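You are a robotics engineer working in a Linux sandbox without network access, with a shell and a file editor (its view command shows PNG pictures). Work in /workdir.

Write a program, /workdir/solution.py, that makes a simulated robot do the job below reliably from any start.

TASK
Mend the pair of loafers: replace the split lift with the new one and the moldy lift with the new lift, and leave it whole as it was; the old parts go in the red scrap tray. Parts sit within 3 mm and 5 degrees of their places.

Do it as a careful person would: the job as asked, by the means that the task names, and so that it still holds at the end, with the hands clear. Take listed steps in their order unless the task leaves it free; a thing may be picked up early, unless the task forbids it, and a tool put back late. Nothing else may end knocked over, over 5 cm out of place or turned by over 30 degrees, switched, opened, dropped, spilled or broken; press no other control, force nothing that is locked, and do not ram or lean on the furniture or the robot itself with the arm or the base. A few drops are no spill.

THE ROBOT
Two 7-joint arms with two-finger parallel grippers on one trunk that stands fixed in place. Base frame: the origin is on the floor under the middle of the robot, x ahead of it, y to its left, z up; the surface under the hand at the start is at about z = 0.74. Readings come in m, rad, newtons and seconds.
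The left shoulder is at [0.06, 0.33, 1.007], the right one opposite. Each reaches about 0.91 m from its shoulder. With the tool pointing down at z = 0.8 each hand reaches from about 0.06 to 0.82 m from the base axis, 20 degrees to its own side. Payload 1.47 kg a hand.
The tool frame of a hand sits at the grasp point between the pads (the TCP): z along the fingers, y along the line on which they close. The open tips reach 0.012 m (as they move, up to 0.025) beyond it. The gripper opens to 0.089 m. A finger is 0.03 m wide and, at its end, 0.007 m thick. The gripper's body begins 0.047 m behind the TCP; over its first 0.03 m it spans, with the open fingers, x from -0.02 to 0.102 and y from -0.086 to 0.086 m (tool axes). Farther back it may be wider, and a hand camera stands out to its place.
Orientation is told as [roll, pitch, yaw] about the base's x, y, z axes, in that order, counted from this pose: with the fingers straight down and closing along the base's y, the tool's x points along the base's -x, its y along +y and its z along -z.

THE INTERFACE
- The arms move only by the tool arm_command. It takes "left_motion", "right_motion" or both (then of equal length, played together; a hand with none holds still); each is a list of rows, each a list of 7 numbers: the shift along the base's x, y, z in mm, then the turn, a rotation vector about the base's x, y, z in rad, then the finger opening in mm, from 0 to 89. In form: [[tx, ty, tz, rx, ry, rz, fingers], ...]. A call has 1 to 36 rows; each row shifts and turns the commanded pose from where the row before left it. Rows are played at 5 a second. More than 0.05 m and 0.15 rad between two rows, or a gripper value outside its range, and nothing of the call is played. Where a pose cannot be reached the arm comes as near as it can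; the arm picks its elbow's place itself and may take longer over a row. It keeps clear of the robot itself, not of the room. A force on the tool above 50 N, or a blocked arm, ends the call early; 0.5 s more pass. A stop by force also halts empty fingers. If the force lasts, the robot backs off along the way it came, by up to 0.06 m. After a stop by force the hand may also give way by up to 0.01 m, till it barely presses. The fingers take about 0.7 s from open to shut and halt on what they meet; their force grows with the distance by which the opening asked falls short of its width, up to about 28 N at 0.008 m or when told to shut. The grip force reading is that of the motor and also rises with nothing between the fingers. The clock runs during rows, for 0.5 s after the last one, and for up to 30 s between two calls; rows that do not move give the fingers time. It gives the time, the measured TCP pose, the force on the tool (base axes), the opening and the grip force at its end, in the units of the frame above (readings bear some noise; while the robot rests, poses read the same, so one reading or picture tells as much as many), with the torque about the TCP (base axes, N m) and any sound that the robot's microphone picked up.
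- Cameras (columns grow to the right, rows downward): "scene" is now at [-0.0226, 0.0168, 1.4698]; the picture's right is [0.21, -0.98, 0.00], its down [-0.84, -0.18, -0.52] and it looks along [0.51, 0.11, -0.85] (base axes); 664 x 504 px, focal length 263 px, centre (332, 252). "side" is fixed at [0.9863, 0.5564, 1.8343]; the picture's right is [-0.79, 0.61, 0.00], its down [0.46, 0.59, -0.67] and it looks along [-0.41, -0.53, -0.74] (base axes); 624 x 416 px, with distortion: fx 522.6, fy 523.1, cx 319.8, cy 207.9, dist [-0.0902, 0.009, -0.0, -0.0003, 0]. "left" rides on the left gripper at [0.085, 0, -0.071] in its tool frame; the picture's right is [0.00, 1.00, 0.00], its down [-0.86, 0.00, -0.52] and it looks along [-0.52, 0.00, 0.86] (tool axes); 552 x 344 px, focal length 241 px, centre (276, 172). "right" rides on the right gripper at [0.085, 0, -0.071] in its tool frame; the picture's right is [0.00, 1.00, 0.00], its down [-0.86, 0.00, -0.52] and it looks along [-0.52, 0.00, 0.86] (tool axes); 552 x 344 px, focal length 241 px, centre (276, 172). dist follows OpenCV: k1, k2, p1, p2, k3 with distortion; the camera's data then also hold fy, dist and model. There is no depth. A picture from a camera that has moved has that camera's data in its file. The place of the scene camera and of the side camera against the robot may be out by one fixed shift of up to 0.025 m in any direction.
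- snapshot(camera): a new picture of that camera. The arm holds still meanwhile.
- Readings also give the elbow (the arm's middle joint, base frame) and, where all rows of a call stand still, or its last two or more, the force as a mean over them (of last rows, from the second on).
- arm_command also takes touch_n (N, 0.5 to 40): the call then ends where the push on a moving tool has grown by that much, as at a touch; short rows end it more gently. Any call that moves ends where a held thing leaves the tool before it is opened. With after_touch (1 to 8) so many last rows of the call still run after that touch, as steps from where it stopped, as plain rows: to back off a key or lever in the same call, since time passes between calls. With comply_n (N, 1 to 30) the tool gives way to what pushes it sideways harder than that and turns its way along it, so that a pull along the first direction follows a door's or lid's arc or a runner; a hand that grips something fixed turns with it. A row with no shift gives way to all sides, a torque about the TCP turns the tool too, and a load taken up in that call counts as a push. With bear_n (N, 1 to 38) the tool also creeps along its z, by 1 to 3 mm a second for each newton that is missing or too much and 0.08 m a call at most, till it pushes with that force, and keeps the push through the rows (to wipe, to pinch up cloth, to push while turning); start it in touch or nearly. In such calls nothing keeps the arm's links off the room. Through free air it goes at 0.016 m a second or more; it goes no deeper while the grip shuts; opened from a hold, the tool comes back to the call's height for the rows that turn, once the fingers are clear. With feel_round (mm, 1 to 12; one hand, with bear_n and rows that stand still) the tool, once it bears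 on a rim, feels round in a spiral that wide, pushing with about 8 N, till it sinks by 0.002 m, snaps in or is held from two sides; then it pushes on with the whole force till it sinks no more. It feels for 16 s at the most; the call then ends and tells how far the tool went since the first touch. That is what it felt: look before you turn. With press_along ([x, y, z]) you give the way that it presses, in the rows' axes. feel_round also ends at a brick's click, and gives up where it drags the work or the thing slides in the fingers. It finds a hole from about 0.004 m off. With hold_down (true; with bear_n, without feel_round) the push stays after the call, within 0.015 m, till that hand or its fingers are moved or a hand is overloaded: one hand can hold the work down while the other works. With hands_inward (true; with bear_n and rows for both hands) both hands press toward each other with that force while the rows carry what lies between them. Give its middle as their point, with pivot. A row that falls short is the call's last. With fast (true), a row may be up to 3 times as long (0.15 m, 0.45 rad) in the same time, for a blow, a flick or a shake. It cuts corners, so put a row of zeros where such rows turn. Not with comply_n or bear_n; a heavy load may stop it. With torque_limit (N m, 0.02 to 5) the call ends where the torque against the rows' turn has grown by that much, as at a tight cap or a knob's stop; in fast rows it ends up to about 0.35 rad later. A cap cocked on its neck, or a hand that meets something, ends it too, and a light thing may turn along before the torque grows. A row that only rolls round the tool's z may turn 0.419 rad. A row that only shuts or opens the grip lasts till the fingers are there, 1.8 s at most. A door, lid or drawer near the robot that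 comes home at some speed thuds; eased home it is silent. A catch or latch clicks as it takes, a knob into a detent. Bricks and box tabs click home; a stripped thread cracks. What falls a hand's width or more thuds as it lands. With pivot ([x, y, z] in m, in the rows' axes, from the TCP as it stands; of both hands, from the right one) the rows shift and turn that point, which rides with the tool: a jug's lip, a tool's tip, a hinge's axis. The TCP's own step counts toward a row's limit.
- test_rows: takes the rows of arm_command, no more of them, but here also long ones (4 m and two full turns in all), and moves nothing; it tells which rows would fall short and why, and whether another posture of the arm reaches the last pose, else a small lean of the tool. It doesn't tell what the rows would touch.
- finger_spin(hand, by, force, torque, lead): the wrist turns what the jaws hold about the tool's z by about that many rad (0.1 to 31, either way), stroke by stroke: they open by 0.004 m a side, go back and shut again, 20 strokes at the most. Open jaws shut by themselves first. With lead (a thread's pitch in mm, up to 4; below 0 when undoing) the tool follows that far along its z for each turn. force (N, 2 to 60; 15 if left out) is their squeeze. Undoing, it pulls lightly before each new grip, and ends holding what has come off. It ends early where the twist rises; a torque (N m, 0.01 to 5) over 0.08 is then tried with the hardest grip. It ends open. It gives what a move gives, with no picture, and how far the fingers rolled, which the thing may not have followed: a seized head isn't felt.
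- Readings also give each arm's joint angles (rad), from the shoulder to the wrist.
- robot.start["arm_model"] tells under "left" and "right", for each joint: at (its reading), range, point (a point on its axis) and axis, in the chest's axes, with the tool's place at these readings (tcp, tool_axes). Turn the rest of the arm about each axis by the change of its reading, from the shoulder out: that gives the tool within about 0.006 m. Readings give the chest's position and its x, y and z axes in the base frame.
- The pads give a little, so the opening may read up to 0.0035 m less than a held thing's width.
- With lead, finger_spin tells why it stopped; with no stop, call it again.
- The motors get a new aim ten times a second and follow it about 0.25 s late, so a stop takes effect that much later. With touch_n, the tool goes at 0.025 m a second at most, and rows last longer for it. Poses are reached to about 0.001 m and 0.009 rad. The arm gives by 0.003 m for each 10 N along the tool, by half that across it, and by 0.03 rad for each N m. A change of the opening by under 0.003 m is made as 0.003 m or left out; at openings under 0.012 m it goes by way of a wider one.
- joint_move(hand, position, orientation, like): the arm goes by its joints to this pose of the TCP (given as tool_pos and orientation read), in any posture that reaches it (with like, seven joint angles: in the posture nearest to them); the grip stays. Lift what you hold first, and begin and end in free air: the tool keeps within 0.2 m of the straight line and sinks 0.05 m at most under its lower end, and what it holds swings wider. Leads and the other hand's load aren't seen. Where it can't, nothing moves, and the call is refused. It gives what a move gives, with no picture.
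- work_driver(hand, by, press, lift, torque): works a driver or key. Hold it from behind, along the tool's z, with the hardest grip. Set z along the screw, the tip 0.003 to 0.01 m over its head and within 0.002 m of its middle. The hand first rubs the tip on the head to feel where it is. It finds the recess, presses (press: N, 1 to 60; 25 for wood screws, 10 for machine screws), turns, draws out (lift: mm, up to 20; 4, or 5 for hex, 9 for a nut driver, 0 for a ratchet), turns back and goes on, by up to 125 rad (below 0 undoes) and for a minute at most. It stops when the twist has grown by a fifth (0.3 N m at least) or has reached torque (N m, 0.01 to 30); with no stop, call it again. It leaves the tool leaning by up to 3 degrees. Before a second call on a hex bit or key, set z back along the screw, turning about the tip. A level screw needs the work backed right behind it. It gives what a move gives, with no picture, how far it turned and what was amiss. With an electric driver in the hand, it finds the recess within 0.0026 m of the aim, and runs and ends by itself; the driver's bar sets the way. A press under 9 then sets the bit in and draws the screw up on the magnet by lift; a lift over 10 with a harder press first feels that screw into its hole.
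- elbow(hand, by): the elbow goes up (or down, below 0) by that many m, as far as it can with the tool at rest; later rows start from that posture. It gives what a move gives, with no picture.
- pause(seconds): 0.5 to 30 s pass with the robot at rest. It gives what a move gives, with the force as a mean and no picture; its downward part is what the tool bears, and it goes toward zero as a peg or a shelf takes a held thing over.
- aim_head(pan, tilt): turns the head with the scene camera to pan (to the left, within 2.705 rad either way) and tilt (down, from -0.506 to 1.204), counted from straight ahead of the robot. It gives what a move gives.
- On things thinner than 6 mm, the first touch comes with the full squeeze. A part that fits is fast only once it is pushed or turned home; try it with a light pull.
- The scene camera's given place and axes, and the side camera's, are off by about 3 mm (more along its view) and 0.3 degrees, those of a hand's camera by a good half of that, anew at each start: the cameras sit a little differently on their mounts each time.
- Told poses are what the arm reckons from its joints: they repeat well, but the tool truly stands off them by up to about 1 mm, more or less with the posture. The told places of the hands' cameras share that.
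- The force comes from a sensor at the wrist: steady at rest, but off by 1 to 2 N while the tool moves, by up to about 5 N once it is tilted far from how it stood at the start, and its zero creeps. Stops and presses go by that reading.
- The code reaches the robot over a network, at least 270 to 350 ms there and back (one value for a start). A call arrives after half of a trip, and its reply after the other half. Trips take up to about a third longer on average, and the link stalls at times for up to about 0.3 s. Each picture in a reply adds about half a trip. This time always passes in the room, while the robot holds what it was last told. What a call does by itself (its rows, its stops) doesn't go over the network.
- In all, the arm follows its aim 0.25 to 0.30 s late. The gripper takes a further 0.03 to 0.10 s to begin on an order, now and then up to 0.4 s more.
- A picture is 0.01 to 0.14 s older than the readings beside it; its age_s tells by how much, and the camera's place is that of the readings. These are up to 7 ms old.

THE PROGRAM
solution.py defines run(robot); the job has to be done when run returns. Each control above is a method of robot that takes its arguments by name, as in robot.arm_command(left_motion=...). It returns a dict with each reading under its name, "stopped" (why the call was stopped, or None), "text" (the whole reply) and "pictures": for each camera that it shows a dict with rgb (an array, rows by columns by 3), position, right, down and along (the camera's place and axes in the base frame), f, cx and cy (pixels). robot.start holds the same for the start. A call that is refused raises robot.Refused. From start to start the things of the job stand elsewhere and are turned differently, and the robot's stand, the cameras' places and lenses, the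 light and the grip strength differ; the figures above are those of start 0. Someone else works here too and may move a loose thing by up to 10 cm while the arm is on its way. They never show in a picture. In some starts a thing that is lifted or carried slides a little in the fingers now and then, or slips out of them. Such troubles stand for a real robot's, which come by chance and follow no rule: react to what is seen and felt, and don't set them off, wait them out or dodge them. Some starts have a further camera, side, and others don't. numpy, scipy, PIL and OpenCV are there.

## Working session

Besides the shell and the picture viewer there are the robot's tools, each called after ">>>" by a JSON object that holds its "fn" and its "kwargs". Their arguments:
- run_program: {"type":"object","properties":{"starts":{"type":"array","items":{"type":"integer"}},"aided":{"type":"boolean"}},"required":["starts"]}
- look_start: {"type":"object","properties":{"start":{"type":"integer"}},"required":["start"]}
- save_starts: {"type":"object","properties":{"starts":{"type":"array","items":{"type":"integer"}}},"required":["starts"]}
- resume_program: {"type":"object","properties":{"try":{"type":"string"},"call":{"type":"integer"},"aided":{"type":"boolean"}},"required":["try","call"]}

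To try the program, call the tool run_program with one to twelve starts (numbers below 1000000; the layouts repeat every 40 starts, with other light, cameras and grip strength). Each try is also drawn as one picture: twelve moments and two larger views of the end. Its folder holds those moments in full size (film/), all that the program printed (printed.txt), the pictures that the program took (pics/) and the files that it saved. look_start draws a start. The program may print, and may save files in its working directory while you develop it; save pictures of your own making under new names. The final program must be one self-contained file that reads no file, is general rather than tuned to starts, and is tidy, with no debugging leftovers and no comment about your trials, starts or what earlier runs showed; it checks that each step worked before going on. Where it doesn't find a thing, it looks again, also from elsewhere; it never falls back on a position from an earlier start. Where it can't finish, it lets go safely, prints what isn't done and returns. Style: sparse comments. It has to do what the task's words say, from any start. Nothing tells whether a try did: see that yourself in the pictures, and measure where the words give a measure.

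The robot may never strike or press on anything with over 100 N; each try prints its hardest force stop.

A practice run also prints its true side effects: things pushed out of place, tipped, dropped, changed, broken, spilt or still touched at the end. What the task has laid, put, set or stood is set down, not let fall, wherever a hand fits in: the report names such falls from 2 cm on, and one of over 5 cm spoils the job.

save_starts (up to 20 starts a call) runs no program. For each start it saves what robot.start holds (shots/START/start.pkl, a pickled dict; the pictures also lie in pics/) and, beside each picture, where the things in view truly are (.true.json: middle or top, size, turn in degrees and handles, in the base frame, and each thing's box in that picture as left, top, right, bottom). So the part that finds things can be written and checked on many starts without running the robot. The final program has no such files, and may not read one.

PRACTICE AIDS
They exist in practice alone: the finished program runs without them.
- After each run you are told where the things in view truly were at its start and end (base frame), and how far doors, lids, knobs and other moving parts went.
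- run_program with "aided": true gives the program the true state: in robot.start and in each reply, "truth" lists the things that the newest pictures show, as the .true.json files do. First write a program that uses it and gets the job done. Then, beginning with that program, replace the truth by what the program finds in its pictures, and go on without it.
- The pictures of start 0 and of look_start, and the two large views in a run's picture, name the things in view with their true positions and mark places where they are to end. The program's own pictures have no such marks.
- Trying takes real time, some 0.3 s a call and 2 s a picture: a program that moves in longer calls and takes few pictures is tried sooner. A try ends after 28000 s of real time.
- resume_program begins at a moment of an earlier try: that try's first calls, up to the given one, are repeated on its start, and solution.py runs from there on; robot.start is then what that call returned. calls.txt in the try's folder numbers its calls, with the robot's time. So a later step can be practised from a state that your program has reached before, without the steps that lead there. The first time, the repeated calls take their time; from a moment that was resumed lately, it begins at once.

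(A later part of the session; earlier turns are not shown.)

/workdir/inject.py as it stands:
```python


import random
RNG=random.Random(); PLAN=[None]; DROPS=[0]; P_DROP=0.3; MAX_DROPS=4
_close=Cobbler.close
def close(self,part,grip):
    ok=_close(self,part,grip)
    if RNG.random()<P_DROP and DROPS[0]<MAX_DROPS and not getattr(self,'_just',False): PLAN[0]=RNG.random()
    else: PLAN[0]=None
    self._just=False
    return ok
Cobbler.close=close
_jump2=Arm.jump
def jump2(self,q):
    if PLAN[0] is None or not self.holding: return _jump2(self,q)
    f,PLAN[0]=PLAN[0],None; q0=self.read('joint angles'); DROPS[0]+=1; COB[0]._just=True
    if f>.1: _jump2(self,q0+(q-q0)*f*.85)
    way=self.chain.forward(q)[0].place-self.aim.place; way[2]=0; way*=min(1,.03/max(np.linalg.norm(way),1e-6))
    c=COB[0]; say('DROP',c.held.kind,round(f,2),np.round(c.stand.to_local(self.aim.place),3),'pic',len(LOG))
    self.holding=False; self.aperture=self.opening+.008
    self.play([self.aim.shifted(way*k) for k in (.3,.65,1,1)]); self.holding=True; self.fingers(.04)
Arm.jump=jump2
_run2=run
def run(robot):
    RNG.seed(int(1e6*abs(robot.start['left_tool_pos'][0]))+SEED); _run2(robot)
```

```bash
cd /workdir && ls && cat build.sh && wc -l p*.py
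```

```text
brief.sh
build.sh
clean.py
dbg.py
dev.py
drops.py
e.py
e_full.py
ed.py
geo.py
inject.py
lib0.py
mont.py
p1_base.py
p2_arm.py
p3_view.py
p4_fit.py
p5_find.py
p6_room.py
p7_job.py
pics
runs
shots
solution.py
start0
summ.py
t.py
tints.py
trace.txt
v
cd /workdir; cat p[0-9]_*.py > clean.py
if [ "$1" = final ]; then cp clean.py solution.py; elif [ "$1" = drop ]; then cat clean.py dbg.py inject.py > solution.py; echo "SEED=${2:-0}" >> solution.py; else cat clean.py dbg.py > solution.py; fi
python -c "exec(open('/workdir/solution.py').read())"
  183 p1_base.py
  142 p2_arm.py
   63 p3_view.py
  129 p4_fit.py
  151 p5_find.py
  137 p6_room.py
  518 p7_job.py
 1323 total
```

```bash
cd /workdir && cat p1_base.py p2_arm.py
```

```text
"""Re-heel a pair of loafers: swap the bad lift of each heel for a new one and scrap the old ones."""
import copy

import cv2
import numpy as np
from scipy import ndimage
from scipy.optimize import linprog
from scipy.spatial.transform import Rotation

UP = np.array([0.0, 0.0, 1.0])
FINGERS_DOWN = np.diag([-1.0, 1.0, -1.0])
HANDS = ("left", "right")
FREEDOMS = ("x", "y", "z", "pitch", "roll", "yaw")
TABLE = 0.74
LENS = np.array([0.085, 0.0, -0.071])
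LENS_AXES = np.array([[0.0, 1.0, 0.0], [-0.8561, 0.0, -0.5168], [-0.5168, 0.0, 0.8561]])
STRETCH = 0.638
OLD = ("split lift", "moldy lift")

# A tint is lightness, warmth and greenness of the log colour; the ranges are counted from the bench top's tint.
TINT = np.array([[1 / 3, 1 / 3, 1 / 3], [1.133, 0.133, -0.867], [-0.5, 1.0, -0.5]], np.float32)
COLOURS = {
    "bench": ((-0.9, 0.2), (-0.25, 0.15), (-0.04, 0.12)),
    "dark": ((-4.0, -0.7), (-2.0, 0.0), (-0.25, 0.1)),
    "tray": ((-2.5, 0.2), (0.1, 2.5), (-1.5, -0.26)),
    "heel cap": ((-4.0, -0.65), (-2.0, -0.1), (-0.25, 0.06)),
    "brown lift": ((-2.6, -0.2), (0.3, 1.5), (-0.33, -0.03)),
    "new lift": ((-1.8, 0.5), (0.17, 1.1), (-0.05, 0.18)),
    "moldy lift": ((-2.0, 0.2), (-0.4, 0.5), (0.07, 0.5)),
    "split lift": ((-1.8, -0.05), (-0.32, 0.3), (-0.2, -0.02)),
}


class Trouble(Exception):
    """A step that could not be completed."""


def wrap(angle):
    return (angle + np.pi) % (2 * np.pi) - np.pi


def turn(vector):
    return Rotation.from_rotvec(vector).as_matrix()


def about_z(angle):
    c, s = np.cos(angle), np.sin(angle)
    return np.array([[c, -s, 0.0], [s, c, 0.0], [0.0, 0.0, 1.0]])


def box(xs, ys, zs):
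    return np.array([[x, y, z] for x in xs for y in ys for z in zs])


def mesh(xs, ys, z=0.0):
    x, y = np.meshgrid(xs, ys)
    return np.stack([x, y, np.full_like(x, z)], axis=-1)


def prism(outline, *levels):
    return np.array([[x, y, z] for z in levels for x, y in outline])


def tip_reach(opening):
    """How far the fingertips stand beyond the TCP; the fingers swing on 55 mm links."""
    return np.sqrt(0.055 ** 2 - (opening / 2 - 0.0095) ** 2) - 0.0298


class Pose:
    """A place and axes: of a thing (the middle of its underside) or of the tool."""

    def __init__(self, place, axes):
        self.place, self.axes = np.array(place, float), axes

    @classmethod
    def flat(cls, place, yaw):
        return cls(place, about_z(yaw))

    @classmethod
    def hand(cls, place, yaw, lean=0.0):
        """Fingers down, leaning about the closing line; a positive lean raises the camera."""
        return cls(place, about_z(yaw) @ FINGERS_DOWN @ turn([0.0, lean, 0.0]))

    @property
    def yaw(self):
        return np.arctan2(-self.axes[0, 1], self.axes[1, 1])

    @property
    def lean(self):
        return np.arctan2(self.axes[2, 0], -self.axes[2, 2])

    def to_world(self, points):
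        return np.asarray(points) @ self.axes.T + self.place

    def to_local(self, points):
        return (np.asarray(points) - self.place) @ self.axes

    def __matmul__(self, other):
        return Pose(self.to_world(other.place), self.axes @ other.axes)

    def inverse(self):
        return Pose(-self.place @ self.axes, self.axes.T)

    def moved(self, by):
        """Shifted and turned along and about its own axes."""
        return Pose(self.to_world(by[:3]), self.axes @ turn(by[3:]))

    def shifted(self, by):
        return Pose(self.place + by, self.axes)

    def at_height(self, z):
        return Pose([*self.place[:2], z], self.axes)

    def distance(self, other):
        return np.linalg.norm((self.place - other.place)[:2])


class Chain:
    """Kinematics of one arm, with the elbow kept above the line from shoulder to wrist."""

    def __init__(self, model, origin, axes):
        self.at = np.array(model["at"])
        self.range = np.array(model["range"])
        self.points = np.array(model["point"]) @ axes + origin
        self.axes = np.array(model["axis"]) @ axes
        self.axes /= np.linalg.norm(self.axes, axis=1, keepdims=True)
        self.tool = Pose(np.array(model["tcp"]) @ axes + origin,
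                         Rotation.from_matrix((np.array(model["tool_axes"]) @ axes).T).as_matrix())
        self.shoulder = self.points[0]
        self.sense = np.sign(self.axes[0, 2])
        self.room = max(self.sprawl(self.at) - 0.015, 0.47)

    def forward(self, joints):
        link = Pose(np.zeros(3), np.eye(3))
        points, axes = [], []
        for point, axis, step in zip(self.points, self.axes, turn(self.axes * (joints - self.at)[:, None])):
            points.append(link.to_world(point))
            axes.append(link.axes @ axis)
            link = link @ Pose(point - step @ point, step)
        return link @ self.tool, np.array(points), np.array(axes)

    def sprawl(self, joints):
        """How far the elbow's housing stands out to the side; beyond its first place there may be furniture."""
        _, points, axes = self.forward(joints)
        return -self.sense * points[3, 1] + 0.11 * abs(axes[3, 1]) + 0.045 * np.sqrt(max(0, 1 - axes[3, 1] ** 2))

    def bearing(self, place):
        return np.arctan2(place[1] - self.shoulder[1], place[0] - self.shoulder[0])

    def stretch(self, pose):
        """Distance from the shoulder to the wrist's bend."""
        x, y, z = pose.to_local(self.shoulder)
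        return np.hypot(z + 0.247, np.hypot(x, y) - 0.076)

    def within_reach(self, pose):
        """The pose, moved as far towards the shoulder or away from it as is needed to reach it."""
        outward = about_z(self.bearing(pose.place))[:, 0]
        for _ in range(200):
            if self.stretch(pose) <= STRETCH:
                break
            pose = pose.shifted(-0.001 * outward)
        options = (pose.shifted(way * outward) for way in np.arange(0, 0.15, 0.005))
        return next((option for option in options if self.solve(option, margin=0.1) is not None), pose)

    def solve(self, pose, margin=0.35):
        """Joint angles for a pose, or None where it is not comfortably in reach."""
        if not 0.17 < self.stretch(pose) <= STRETCH:
            return None
        joints = np.array([self.sense * self.bearing(pose.to_world([0, 0, -0.247])), 0.3, 0, 1.7, 0, 1.4, 0])
        joints[6] = self.sense * wrap(self.forward(joints)[0].yaw - pose.yaw)
        free = [0, 1, 3, 4, 5, 6]
        for _ in range(60):
            tool, points, spins = self.forward(joints)
            miss = np.r_[pose.place - tool.place, 0.3 * Rotation.from_matrix(pose.axes @ tool.axes.T).as_rotvec()]
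            if np.linalg.norm(miss) < 1e-4:
                joints[6] = wrap(joints[6])
                inside = np.all((joints > self.range[:, 0] + 0.05) & (joints < self.range[:, 1] - 0.05))
                easy = abs(joints[6]) < 3.1 - margin and self.sprawl(joints) < self.room - 0.03 * (margin - 0.35)
                return joints if inside and easy else None
            jac = np.c_[np.cross(spins, tool.place - points), 0.3 * spins].T[:, free]
            step = jac.T @ np.linalg.solve(jac @ jac.T + 1e-4 * np.eye(6), miss)
            joints[free] += step * min(1.0, 0.4 / np.abs(step).max())
        return None


class Arm:
    """One arm: keeps track of the commanded pose and turns goals into rows."""

    def __init__(self, robot, name):
        self.robot, self.name = robot, name
        self.state = robot.start
        self.chain = Chain(self.state["arm_model"][name], np.array(self.state["chest position"]),
                           np.array(self.state["chest axes"]))
        self.aim = self.tool
        self.aperture = 0.089
        self.holding = False
        self.sounds = []
        self.bench_tint = None
        self.lens, self.calibrated = LENS, False
        self.idle_force = np.zeros(3)

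    def read(self, what):
        return np.array(self.state[f"{self.name}_{what}"])

    @property
    def tool(self):
        return Pose(self.read("tool_pos"), Rotation.from_euler("xyz", self.read("orientation")).as_matrix() @ FINGERS_DOWN)

    @property
    def opening(self):
        return float(self.read("opening"))

    def look(self):
        view = View(self.robot.snapshot(camera=self.name)["pictures"][self.name], self.tool, self.lens, self.opening)
        if self.bench_tint is not None:
            view.tint -= self.bench_tint
        return view

    def reaches(self, pose):
        """Whether the hand can work at that pose and come straight down to it."""
        return all(self.chain.solve(pose.shifted(rise * UP)) is not None for rise in (0.1, 0.0))

    def play(self, poses, **options):
        """Pass through the poses, one row each. Returns why the arm stopped early, or None."""
        for first in range(0, len(poses), 36):
            origin, rows = self.aim, []
            for pose in poses[first:first + 36]:
                spin = Rotation.from_matrix(pose.axes @ self.aim.axes.T).as_rotvec()
                rows.append([*(1000 * (pose.place - self.aim.place)).tolist(), *spin.tolist(), 1000 * float(self.aperture)])
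                self.aim = pose
            self.state = self.robot.arm_command(**{f"{self.name}_motion": rows}, **options)
            self.sounds.append(str(self.state.get("heard")))
            stopped = self.state["stopped"] or ("out of reach" if "out of reach" in self.state["text"] else None)
            if stopped and "on the row's line" in stopped:
                line = self.aim.place - origin.place
                self.aim = origin.shifted(line * ((self.tool.place - origin.place) @ line) / max(line @ line, 1e-12))
            elif stopped:
                self.aim = self.tool
            self.check_hold()
            if stopped:
                return stopped
        return None

    def check_hold(self):
        if self.holding and self.opening < 0.045:
            self.holding = False
            raise Trouble(f"a part slipped out of the {self.name} hand")

    def shift(self, by, step=0.02, **options):
        count = max(1, int(np.ceil(np.linalg.norm(by) / step)))
        return self.play([self.aim.shifted(by * (k + 1) / count) for k in range(count)], **options)

    def lower(self, z, force, step=0.005):
        """Go straight down to a height or a touch. Returns how far above that height the tool ends."""
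        self.shift((z - self.aim.place[2]) * UP, step, touch_n=force)
        return self.tool.place[2] - z

    def fingers(self, aperture):
        self.aperture, self.idle_force = aperture, self.read("force")
        self.play([self.aim] * 4)
        return self.opening

    def go(self, goal, **options):
        """A short straight move, eased at both ends."""
        spin = Rotation.from_matrix(self.aim.axes.T @ goal.axes).as_rotvec()
        span = np.r_[self.aim.to_local(goal.place), spin]
        count = int(np.ceil(max(np.linalg.norm(span[:3]) / 0.03, np.linalg.norm(spin) / 0.12, 0.1))) + 1
        speed = np.r_[0.5, np.ones(count - 2), 0.5]
        shares = np.cumsum(speed) / speed.sum()
        stopped = self.play([self.chain.within_reach(self.aim.moved(share * span)) for share in shares], **options)
        if stopped:
            raise Trouble(f"the {self.name} arm stopped on its way: {stopped}")

    def posture(self, pose):
        joints = self.chain.solve(self.chain.within_reach(pose), margin=0.1)
        if joints is None:
            raise Trouble(f"the {self.name} hand cannot reach {np.round(pose.place, 3)}")
        return joints

    def sweep(self, start, goal):
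        """The poses that the tool passes on a swing."""
        return [self.chain.forward(joints)[0] for joints in np.linspace(self.posture(start), self.posture(goal), 30)]

    def swing(self, goal):
        """A long move; going by the joints keeps the elbow up and in."""
        joints = self.posture(goal)
        try:
            self.jump(joints)
        except self.robot.Refused:
            for stage in np.linspace(self.read("joint angles"), joints, 4)[1:]:
                self.jump(stage)

    def viewpoints(self, eye, target):
        """Poses that bring the camera near the eye point, with the target in view above the fingers, best first."""
        options = []
        inward = -about_z(self.chain.bearing(eye))[:, 0]
        for yaw in np.arange(0, 2 * np.pi, np.pi / 8):
            for lean in (0.0, 0.15, 0.3, 0.45):
                tool = Pose.hand(eye, yaw, lean).moved([*-LENS, 0, 0, 0])
                for back in (0.0, 0.03, -0.03, 0.06, -0.06, 0.1, -0.1, 0.15, 0.2):
                    sight = target - eye - back * inward
                    askew = np.arccos(np.clip(sight @ tool.axes @ [-0.42, 0.0, 0.907] / np.linalg.norm(sight), -1, 1))
                    cost = abs(back) / 0.03 + (askew / 0.25) ** 2 + 0.7 * abs(wrap(yaw - self.aim.yaw))
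                    options.append((cost, tool.shifted(back * inward)))
        options.sort(key=lambda option: option[0])
        return (tool for _, tool in options if self.chain.solve(tool) is not None)

    def jump(self, joints):
        tool = self.chain.forward(joints)[0]
        angles = Rotation.from_matrix(tool.axes @ FINGERS_DOWN).as_euler("xyz")
        self.state = self.robot.joint_move(hand=self.name, position=tool.place.tolist(), orientation=angles.tolist(),
                                           like=joints.tolist())
        self.aim = self.tool if self.state["stopped"] else tool
        self.check_hold()
        if self.state["stopped"]:
            raise Trouble(f"the {self.name} arm stopped on its way: {self.state['stopped']}")

    def rest(self):
        """Wait high in front of the shoulder, elbow in, out of the other arm's way."""
        self.jump(np.array([0.3, 0.1, 0.0, 0.9, 0.0, 1.1, 0.0]))

    def wake(self):
        """Come over the bench, fingers down and the last joint in the middle of its range."""
        bearing = 0.5 * self.chain.sense
        self.swing(Pose.hand(self.chain.shoulder + about_z(bearing) @ [0.5, 0, 0.07], bearing + np.pi))
```

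```bash
cd /workdir && cat p7_job.py
```

```text
class Heel:
    """The seat of a heel, what is missing from its pins, and the arm and grip that work on it."""

    def __init__(self, pose):
        self.pose, self.readings = pose, 0
        self.missing = []
        self.spoilt = self.clicked = True
        self.name = self.arm = self.grip = None

    @property
    def free_level(self):
        return self.pose.shifted((3 - len(self.missing)) * LIFT * UP)

    @property
    def mended(self):
        return self.clicked and not self.spoilt

    @property
    def wanted(self):
        return self.missing[-1] if self.missing and not self.spoilt else None

    def lose(self, kind):
        self.missing.append("new lift" if kind in OLD else kind)
        self.spoilt, self.clicked = self.spoilt and kind not in OLD, False

    def gain(self, kind):
        self.missing.pop()
        self.spoilt = self.spoilt or kind in OLD

    def note(self, seen, kind):
        """Average in where a gripped part sat; the cap's reading only serves till a lift has been read."""
        self.readings += kind != "heel cap"
        x, y, _ = self.pose.to_local(seen.place)
        self.pose = self.pose.moved(np.array([x, y, 0, 0, 0, 0]) / max(self.readings, 1))


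class Cobbler:
    # Where the camera goes and what it looks at, in the stand's frame; the second round is for what the first misses.
    OUTLOOKS = ((((-0.19, -0.06), (-0.17, -0.03)), ((-0.17, 0.06), (-0.16, 0.0)), ((-0.12, 0.19), (-0.1, 0.12)),
                 ((0.05, 0.14), (0.05, 0.06)), ((0.2, 0.22), (0.22, 0.1)), ((0.3, 0.06), (0.26, 0.03)),
                 ((0.19, -0.06), (0.2, -0.06))),
                (((0.16, -0.14), (0.17, -0.15)), ((0.15, 0.05), (0.15, 0.02)), ((-0.02, 0.21), (0.0, 0.15)),
                 ((0.0, 0.0), (0.0, -0.04)), ((0.0, -0.11), (0.0, -0.1)), ((-0.17, -0.14), (-0.17, -0.15))))
    GRIPS = [Grip(yaw, lean) for yaw in np.arange(-12, 12) * np.pi / 12 for lean in (0.0, 0.15, 0.3, 0.45, -0.2)]
    NUDGES = 0.0012 * np.array([(0, 0), (0, 1), (0, -1), (1, 0), (-1, 0), (1, 1), (-1, -1), (1, -1), (-1, 1), (0, 2), (0, -2)])

    def __init__(self, robot):
        self.robot = robot
        self.arms = [Arm(robot, name) for name in HANDS]
        self.arm = self.stand = self.room = None
        self.heels = []
        self.tray = Thing("tray")
        self.loose = [Thing("new lift"), Thing("new lift")]
        self.scrapped, self.tried = {}, []
        self.held = self.grip = None
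        self.ready = False

    # Getting about

    def use(self, arm):
        if arm is self.arm:
            return
        if self.arm:
            self.rise()
        for other in self.arms:
            if other is not arm:
                other.rest()
        arm.wake()
        self.arm = arm
        if self.stand and arm.bench_tint is None:
            view = self.view_from(self.stand.to_world([0.0, 0.1, 0.39]), self.stand.to_world([0.0, 0.1, 0.0]))
            arm.bench_tint = view.colour(self.stand.to_world(AROUND_STAND))

    def rise(self, z=TABLE + 0.3):
        if self.arm.aim.place[2] < z:
            self.arm.go(self.arm.aim.at_height(z))

    def look(self):
        view = self.arm.look()
        if self.arm.holding:
            self.held.pose = self.arm.tool @ self.grip.inverse()
            view.hide(self.held.hull(0.003))
        return view

    def view_from(self, eye, target):
        self.rise()
        refused = []
        for pose in self.arm.viewpoints(eye, target):
            if all(pose.distance(other) > 0.04 for other in refused):
                try:
                    self.arm.swing(pose)
                    break
                except self.robot.Refused:
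                    refused.append(pose)
        return self.look()

    def travel(self, goal, hover):
        """Go up, across and over a goal, no higher than is needed to clear everything on the way."""
        arm = self.arm
        points = hand_points(arm.opening)
        if arm.holding:
            points = np.r_[points, self.grip.to_local(prism(OUTLINE, 0.0))]
        self.furnish()
        z = goal.place[2] + hover
        while z < TABLE + 0.23:
            sweep = arm.sweep(arm.aim.at_height(max(z, arm.aim.place[2])), goal.at_height(z))
            if self.room.rise_over(np.array([pose.to_world(points) for pose in sweep])) < -0.014:
                break
            z += 0.01
        self.rise(z)
        arm.swing(goal.at_height(z))
        if z > goal.place[2] + hover:
            arm.go(goal.shifted(hover * UP), touch_n=8)

    # Keeping track of the bench

    def things(self):
        scrapped = [Thing(kind, self.tray.pose @ pose) for kind, pose in self.scrapped.items()]
        return [thing for thing in [self.tray, *self.loose, *scrapped] if thing.pose]

    def furnish(self, without=None):
        self.room.furnish([thing for thing in self.things() if thing is not without])

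    def find_heels(self):
        """Find the stand and its heels, the split one first, and choose how to work on each."""
        self.stand = None
        self.use(self.arms[0])
        for x, y in ((0.5, 0.04), (0.52, -0.1), (0.55, 0.2), (0.4, 0.1), (0.6, 0.05), (0.45, 0.35), (0.42, -0.15)):
            view = self.view_from(np.array([x, y, TABLE + 0.44]), np.array([x, y - 0.06, TABLE]))
            self.stand = find_stand(view)
            if self.stand:
                break
        else:
            raise Trouble("the loafers were not found")
        self.arm.bench_tint = view.colour(self.stand.to_world(AROUND_STAND))
        self.heels = [Heel(self.stand.moved([x, 0, SEAT, 0, 0, 0])) for x in HEELS]
        views = self.survey()
        if not self.tray.pose:
            raise Trouble("the scrap tray was not found")
        self.heels.sort(key=lambda heel: greenness(views, heel.pose))
        for heel, name in zip(self.heels, OLD):
            ways = [(arm, Grip(yaw)) for yaw in (-np.pi / 2, np.pi / 2) for arm in self.arms]
            ways = [(arm, grip) for arm, grip in ways if arm.reaches(heel.pose @ grip.tool)]
            if not ways:
                raise Trouble("a heel is out of reach")
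            heel.name = name
            heel.arm, heel.grip = min(ways, key=lambda way: way[0].chain.stretch(heel.pose @ way[1].tool) > 0.62)

    def survey(self):
        """Look at the bench from all round, and from further places if something is still missing."""
        views = []
        for outlooks in self.OUTLOOKS:
            views += [self.view_from(self.stand.to_world([*eye, 0.39]), self.stand.to_world([*target, 0.0]))
                      for eye, target in outlooks]
            if self.take_stock(views):
                break
        return views

    def take_stock(self, views):
        """Find the tray and the loose parts, and map what else stands there. Returns whether all were found."""
        trays = [found for found in map(find_tray, views) if found]
        if trays:
            self.move_tray(max(trays, key=lambda found: found[0])[1])
        for part in self.loose:
            if part.pose:
                quality, pose = triangulate(views, part.kind, part.pose)
                if quality < 0.42 or pose.distance(part.pose) > 0.008:
                    part.pose = None
        missing = [part for part in self.loose if not part.pose]
        for part in missing:
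            part.pose = next(filter(self.unclaimed, locate(views, part.kind, self.stand)), None)
        self.room = Room(self.stand, views, self.things())
        for part in missing:
            self.furnish(without=part)
            part.pose = part.pose and self.room.settle(part.pose)
        return bool(trays) and all(part.pose for part in self.loose)

    def unclaimed(self, pose):
        """Whether a part seen there is none of those that are already known, on the bench or in a heel."""
        in_heel = any(pose.distance(heel.pose) < 0.035 and pose.place[2] < heel.free_level.place[2] - 0.004 for heel in self.heels)
        twice = any(pose.distance(thing.pose) < 0.012 for thing in self.things() if thing is not self.tray)
        return not in_heel and not twice and pose.place[2] > TABLE - 0.01 and self.stand.to_local(pose.place)[1] > BACKDROP + 0.03

    def move_tray(self, pose):
        if self.tray.pose and abs(wrap(pose.yaw - self.tray.pose.yaw)) > np.pi / 2:
            pose = pose.moved([0, 0, 0, 0, 0, np.pi])
        self.tray.pose = pose

    def find_again(self, part):
        """Look for a part where it was and round about. Returns how far it has moved, or None if it is gone."""
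        view, before = self.look(), part.pose
        quality, pose = refine(view, part.kind, before, 0.005, 0.005)
        if quality < 0.5:
            part.pose = None
            found = [item for item in find_parts(view, part.kind, before.place, 0.13) if self.unclaimed(item[1])]
            quality, pose = max([(quality, pose), *found], key=lambda item: item[0])
        part.pose = pose if quality > 0.33 else None
        return part.pose and part.pose.distance(before) + 0.05 * abs(wrap(part.pose.yaw - before.yaw))

    # Picking up and setting down

    def plan_grip(self, parts, heel):
        """The part, arm and grip to use; the heel's own grip is preferred, as it needs no second pick."""
        options = []
        for part in parts:
            if part.pose:
                self.furnish(without=part)
                for grip in [heel.grip, *self.GRIPS]:
                    tool = part.pose @ grip.tool
                    cost = grip.cost + self.room.crowding(part.pose.to_world(grip.points())) + 5 * (grip is not heel.grip)
                    cost += 10 * part.pose.distance(heel.pose)
                    cost += sum(20 for other in self.tried if other.distance(tool) < 0.012 and abs(wrap(other.yaw - tool.yaw)) < 0.4)
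                    options += [(cost + 6 * (arm is not heel.arm), part, arm, grip) for arm in self.arms]
        for _, part, arm, grip in sorted(options, key=lambda option: option[0]):
            if arm.reaches(part.pose @ grip.tool):
                return part, arm, grip
        return None

    def pick_up(self, parts, heel):
        """Take one of some like parts, looking for it again on the way down."""
        kind, plan = parts[0].kind, self.plan_grip(parts, heel)
        if not plan:
            self.survey()
            plan = self.plan_grip(parts, heel)
        if not plan:
            raise Trouble(f"no {kind} was found within reach")
        part, arm, grip = plan
        self.tried.append(part.pose @ grip.tool)
        self.use(arm)
        arm.fingers(grip.wide)
        self.travel(part.pose @ grip.tool, 0.08)
        for height in (0.03, 0.0):
            moved = self.find_again(part)
            if moved is None or moved > 0.012:
                raise Trouble(f"the {kind} is not where it was")
            goal = part.pose @ grip.tool
            arm.go(goal.at_height(arm.aim.place[2]))
            if arm.lower(goal.place[2] + height, 5) > 0.003:
                arm.shift(0.02 * UP)
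                raise Trouble(f"something is in the way of the {kind}")
        if not self.close(part, grip):
            part.pose = None
            raise Trouble(f"the fingers missed the {kind}")
        self.loose.remove(part)
        self.tried.clear()
        self.ready = arm is heel.arm and grip is heel.grip and arm.opening < 0.0535 and part.on_bench and kind == heel.wanted
        arm.shift(0.02 * UP, 0.007)

    def close(self, part, grip):
        """Shut the fingers on a part that is still at rest, and see how it sits between them."""
        arm = self.arm
        width = arm.fingers(0.04)
        if not 0.047 < width < 0.068:
            arm.fingers(grip.wide)
            return False
        self.centre()
        view = arm.look()
        if grip.square and width < 0.0535:
            pose = part.pose.moved([part.pose.to_local(arm.tool.place)[0], 0, 0, 0, 0, 0])
            if not arm.calibrated:
                self.calibrate(view, part.kind, pose)
            quality, pose = refine(view, part.kind, pose, 0.0, 0.006, 0.06)
        else:
            quality, pose = refine(view, part.kind, part.pose, 0.006, 0.006, 0.9)
        arm.holding, self.held, self.grip = True, part, pose.inverse() @ arm.tool
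        return True

    def centre(self):
        """Give way along the closing line till neither finger pushes a fixed part aside."""
        across = self.arm.aim.axes[:, 1]
        for _ in range(3):
            push = (self.arm.read("force") - self.arm.idle_force) @ across
            if abs(push) < 2.0:
                break
            self.arm.shift(np.clip(2e-4 * push, -0.002, 0.002) * across)

    def calibrate(self, view, kind, pose):
        """Correct the camera's place by a part of known height that lies midway between the fingers."""
        arm, shape = self.arm, shape_of(kind)
        seen = search(view, shape, pose, x=either_way(0.005, 0.001), y=either_way(0.013, 0.001), z=either_way(0.006, 0.0012))
        seen, support = fit([view], shape, seen, x=0.003, y=0.005, z=0.003, yaw=0.03)
        if support > 0.5:
            arm.lens = arm.lens - (pose.to_local(seen.place) * [1, 0, 1]) @ pose.axes.T @ arm.tool.axes
            arm.calibrated, view.eye = kind != "heel cap", arm.tool.to_world(arm.lens)

    def has_slid(self):
        view, before = self.arm.look(), self.arm.tool @ self.grip.inverse()
        now = refine(view, self.held.kind, before, 0.0, 0.012, 0.06)[1]
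        return now.distance(before) > 0.0008 or abs(wrap(now.yaw - before.yaw)) > 0.03

    def release(self, gap=0.012):
        self.arm.holding = False
        self.arm.fingers(self.arm.opening + gap)
        self.arm.shift(0.03 * UP, 0.01)

    def plan_place(self, spots, yaws, costs, gap, then=None):
        """The best pose for the held part among spots and yaws; `then` is a heel whose grip must work there too."""
        width = self.arm.opening
        hand = self.grip.to_world(np.r_[hand_points(width + gap), hand_points(width)[:6]])
        hand = np.r_[hand, prism(HALO / 1.33, 0.003), *([then.grip.points()] if then else [])]
        table = np.array([costs + self.room.crowding(spots[:, None] + hand @ about_z(yaw).T)
                          + 0.4 * abs(wrap(yaw + self.grip.yaw - self.arm.aim.yaw)) for yaw in yaws])
        for index in np.argsort(table, axis=None)[:6000]:
            pose = Pose.flat(spots[index % len(spots)], yaws[index // len(spots)])
            if self.arm.reaches(pose @ self.grip) and (not then or then.arm.reaches(pose @ then.grip.tool)):
                return pose
        raise Trouble(f"there is no room to put the {self.held.kind} down")

    def set_down(self, pose, gap):
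        """Lower the held part till it touches and let go; False, and still held, if it touches too early."""
        arm, goal = self.arm, pose @ self.grip
        arm.go(goal.at_height(arm.aim.place[2]))
        if arm.lower(goal.place[2] - 0.002, 3.5) > 0.013:
            arm.shift(0.03 * UP)
            return False
        self.release(gap)
        return True

    def park(self, heel=None):
        """One try at setting the held part down on a bare place where the heel's grip can take it up again."""
        self.furnish()
        spots = grid_round(self.stand.place, 0.3, 0.008, TABLE).reshape(-1, 3)
        spots = spots[self.room.elbow_room[self.room.cells(spots)] > 0.036]
        start = (heel.pose if heel else self.arm.aim).place
        costs = 8 * np.linalg.norm(spots - start, axis=1) + 60 * self.room.hazard_between(start, spots)
        costs += (np.maximum(0, 0.052 - self.room.elbow_room[self.room.cells(spots)]) / 0.007) ** 2
        costs += sum(20 * (np.linalg.norm((spots - other.place)[:, :2], axis=1) < 0.04) for other in self.tried)
        pose = self.plan_place(spots, self.stand.yaw + np.arange(24) * np.pi / 12, costs, 0.012, heel)
        self.tried.append(pose)
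        self.travel(pose @ self.grip, 0.08)
        view, patch = self.look(), pose.to_world(mesh(*[np.linspace(-0.03, 0.03, 9)] * 2).reshape(-1, 3))
        clutter = view.sees(patch) & (view.sample(view.shows("bench"), patch) < 0.5)
        if clutter.mean() < 0.1 and self.set_down(pose, 0.012):
            self.loose.append(Thing(self.held.kind, pose))
            self.held = None
            self.tried.clear()
        else:
            self.room.draw(self.room.bare, pose, OUTLINE, 0)

    def scrap(self):
        """One try at setting the held part down in the free end of the tray, the fingers opening along its length."""
        kind, before = self.held.kind, self.tray.pose
        if self.scrapped:
            # The fingertips stay just above the first lift.
            slots = np.array([[-0.031 * np.sign(pose.place[0]), 0.0, TRAY_FLOOR + LIFT + 0.001] for pose in self.scrapped.values()])
        else:
            slots = box((-0.026, 0.026), (0.0,), (TRAY_FLOOR,))
        self.furnish()
        yaws = before.yaw - self.grip.yaw + np.array([-0.5, 0.5]) * np.pi
        slot = before.inverse() @ self.plan_place(before.to_world(slots), yaws, 0.0, 0.005)
        self.travel(before @ slot @ self.grip, 0.1)
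        found = find_tray(self.look())
        if found:
            self.move_tray(found[1])
        else:
            self.survey()
        if self.tray.pose.distance(before) > 0.012 or abs(wrap(self.tray.pose.yaw - before.yaw)) > 0.2:
            raise Trouble("the tray has moved")
        if not found:
            self.travel(self.tray.pose @ slot @ self.grip, 0.1)
        if not self.set_down(self.tray.pose @ slot, 0.005):
            self.survey()
            raise Trouble(f"the {kind} does not go into the tray")
        self.held, slot = None, slot.at_height(TRAY_FLOOR)
        self.arm.shift(0.06 * UP)
        if not lies_in_tray(self.look(), self.tray.pose @ slot):
            self.loose.append(Thing(kind))
            raise Trouble(f"the {kind} is not seen in the tray")
        self.scrapped[kind] = slot

    # Work on the heels

    def hover(self, heel, level):
        """Bring the open hand over a level of a heel and look at it."""
        self.use(heel.arm)
        self.arm.fingers(heel.grip.wide)
        self.travel(level @ heel.grip.tool, 0.03)
        return self.look()

    def take_off(self, heel):
        """Draw the top part off the pins and keep it in the hand."""
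        arm, level = heel.arm, heel.free_level.shifted(-LIFT * UP)
        view = self.hover(heel, level)
        part = Thing(kind_of_lift(view, level) if heel.missing else "heel cap", level)
        if not heel.missing:
            quality, seen = refine(view, part.kind, level, 0.008, 0.008, 0.0)
            if quality < 0.2:
                raise Trouble("the heel cap is not where it should be")
            part.pose = Pose(seen.place, level.axes)
        goal = part.pose @ heel.grip.tool
        arm.go(goal.at_height(arm.aim.place[2]))
        if arm.lower(goal.place[2], 6) > 0.003 or not self.close(part, heel.grip):
            raise Trouble(f"the fingers did not get round the {part.kind}")
        heel.note(arm.tool @ self.grip.inverse(), part.kind)
        heel.lose(part.kind)
        self.ready = False
        arm.shift((heel.pose.place[2] + PINS + 0.012 - level.place[2]) * UP, 0.005)

    def put_on(self, heel):
        """Slide the held part down the pins; it stays in the hand, for a fresh grip, if it has slid or will not go on."""
        arm, seat, kind = self.arm, heel.free_level, self.held.kind
        above = heel.pose.place[2] + PINS + 0.006 - seat.place[2]
        self.travel(seat @ self.grip, above + 0.01)
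        self.ready = False
        for nudge in self.NUDGES:
            if self.has_slid():
                return
            goal = seat.moved([*nudge, 0, 0, 0, 0]) @ self.grip
            arm.go(goal.shifted(above * UP))
            arm.sounds.clear()
            if arm.lower(goal.place[2] - 0.003, 10, 0.004) < 0.007:
                self.release()
                if not self.sits_on(heel, kind, self.look()):
                    raise Trouble(f"the {kind} does not sit on its heel")
                return
            arm.go(goal.shifted(above * UP))
        raise Trouble(f"the {kind} does not go onto the pins")

    def sits_on(self, heel, kind, view):
        """Whether the part that has just left the hand is seated on the heel; if so, that is noted."""
        quality, pose = refine(view, kind, heel.free_level)
        if quality < 0.25 or pose.distance(heel.pose) > 0.003 or abs(wrap(pose.yaw - heel.pose.yaw)) > 0.08:
            return False
        heel.gain(kind)
        heel.clicked = kind == "heel cap" and "snap" in self.arm.sounds
        self.held = None
        return True

    def press(self, heel):
        """Press the cap with the fingertips, harder and harder, till it clicks."""
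        arm, top = heel.arm, heel.pose.shifted((2 * LIFT + CAP) * UP)
        goal = top @ heel.grip.tool.at_height(tip_reach(0.0))
        self.use(arm)
        arm.fingers(0.0)
        self.travel(goal, 0.015)
        arm.sounds.clear()
        idle = arm.read("force")
        arm.lower(goal.place[2] - 0.004, 6)
        for _ in range(18):
            push = arm.read("force") - idle
            if "snap" in arm.sounds or push[2] > 38:
                break
            arm.shift(np.r_[1.5e-4 * push[:2], -0.003])
        arm.go(goal.shifted(0.03 * UP))
        heel.clicked = "snap" in arm.sounds
        if not heel.clicked:
            raise Trouble("the heel cap did not click")

    def recover(self, heel):
        """Account for a part that has slipped out: it is back on the pins, or it has to be looked for."""
        kind = self.held.kind
        self.arm.shift(0.02 * UP)
        if not self.sits_on(heel, kind, self.hover(heel, heel.free_level)):
            self.loose.append(Thing(kind))
            self.held = None
            self.survey()

    def step(self, heel):
        """Do the next thing that this heel needs."""
        strays = [part for part in self.loose if part.tries < 3 and (part.kind in OLD or part.pose and not part.on_bench)]
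        if self.held and not self.arm.holding:
            self.recover(heel)
        elif self.held and self.held.kind in OLD:
            self.scrap()
        elif self.held and self.ready:
            self.put_on(heel)
        elif self.held:
            self.park(heel)
        elif strays:
            strays[0].tries += 1
            self.pick_up(strays[:1], heel)
        elif heel.spoilt:
            self.take_off(heel)
        elif heel.wanted:
            self.pick_up([part for part in self.loose if part.kind == heel.wanted], heel)
        else:
            self.press(heel)

    def attempt(self, action, *arguments):
        try:
            action(*arguments)
            return True
        except (Trouble, self.robot.Refused) as trouble:
            print(f"Setback: {trouble}.")
            return False

    def mend(self, heel):
        setbacks = 0
        for _ in range(60):
            setbacks += not self.attempt(self.step, heel)
            if heel.mended or setbacks > 10:
                return

    def withdraw(self):
        """Set down whatever is still held and take the hand clear."""
        for _ in range(5):
            if self.arm.holding:
                self.attempt(self.park)
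        self.attempt(self.rise)

    def left_undone(self):
        mended = [heel.name for heel in self.heels if heel.mended]
        return ([f"the heel with the {kind} is not mended" for kind in OLD if kind not in mended]
                + [f"the {kind} was not set down in the tray" for kind in OLD if kind not in self.scrapped])


def run(robot):
    cobbler = Cobbler(robot)
    if any(cobbler.attempt(cobbler.find_heels) for _ in range(2)):
        for heel in cobbler.heels:
            cobbler.mend(heel)
            if not heel.mended:
                break
    cobbler.withdraw()
    undone = cobbler.left_undone()
    print(f"Not done: {'; '.join(undone)}." if undone else "Both loafers are mended and the old lifts are in the tray.")
```

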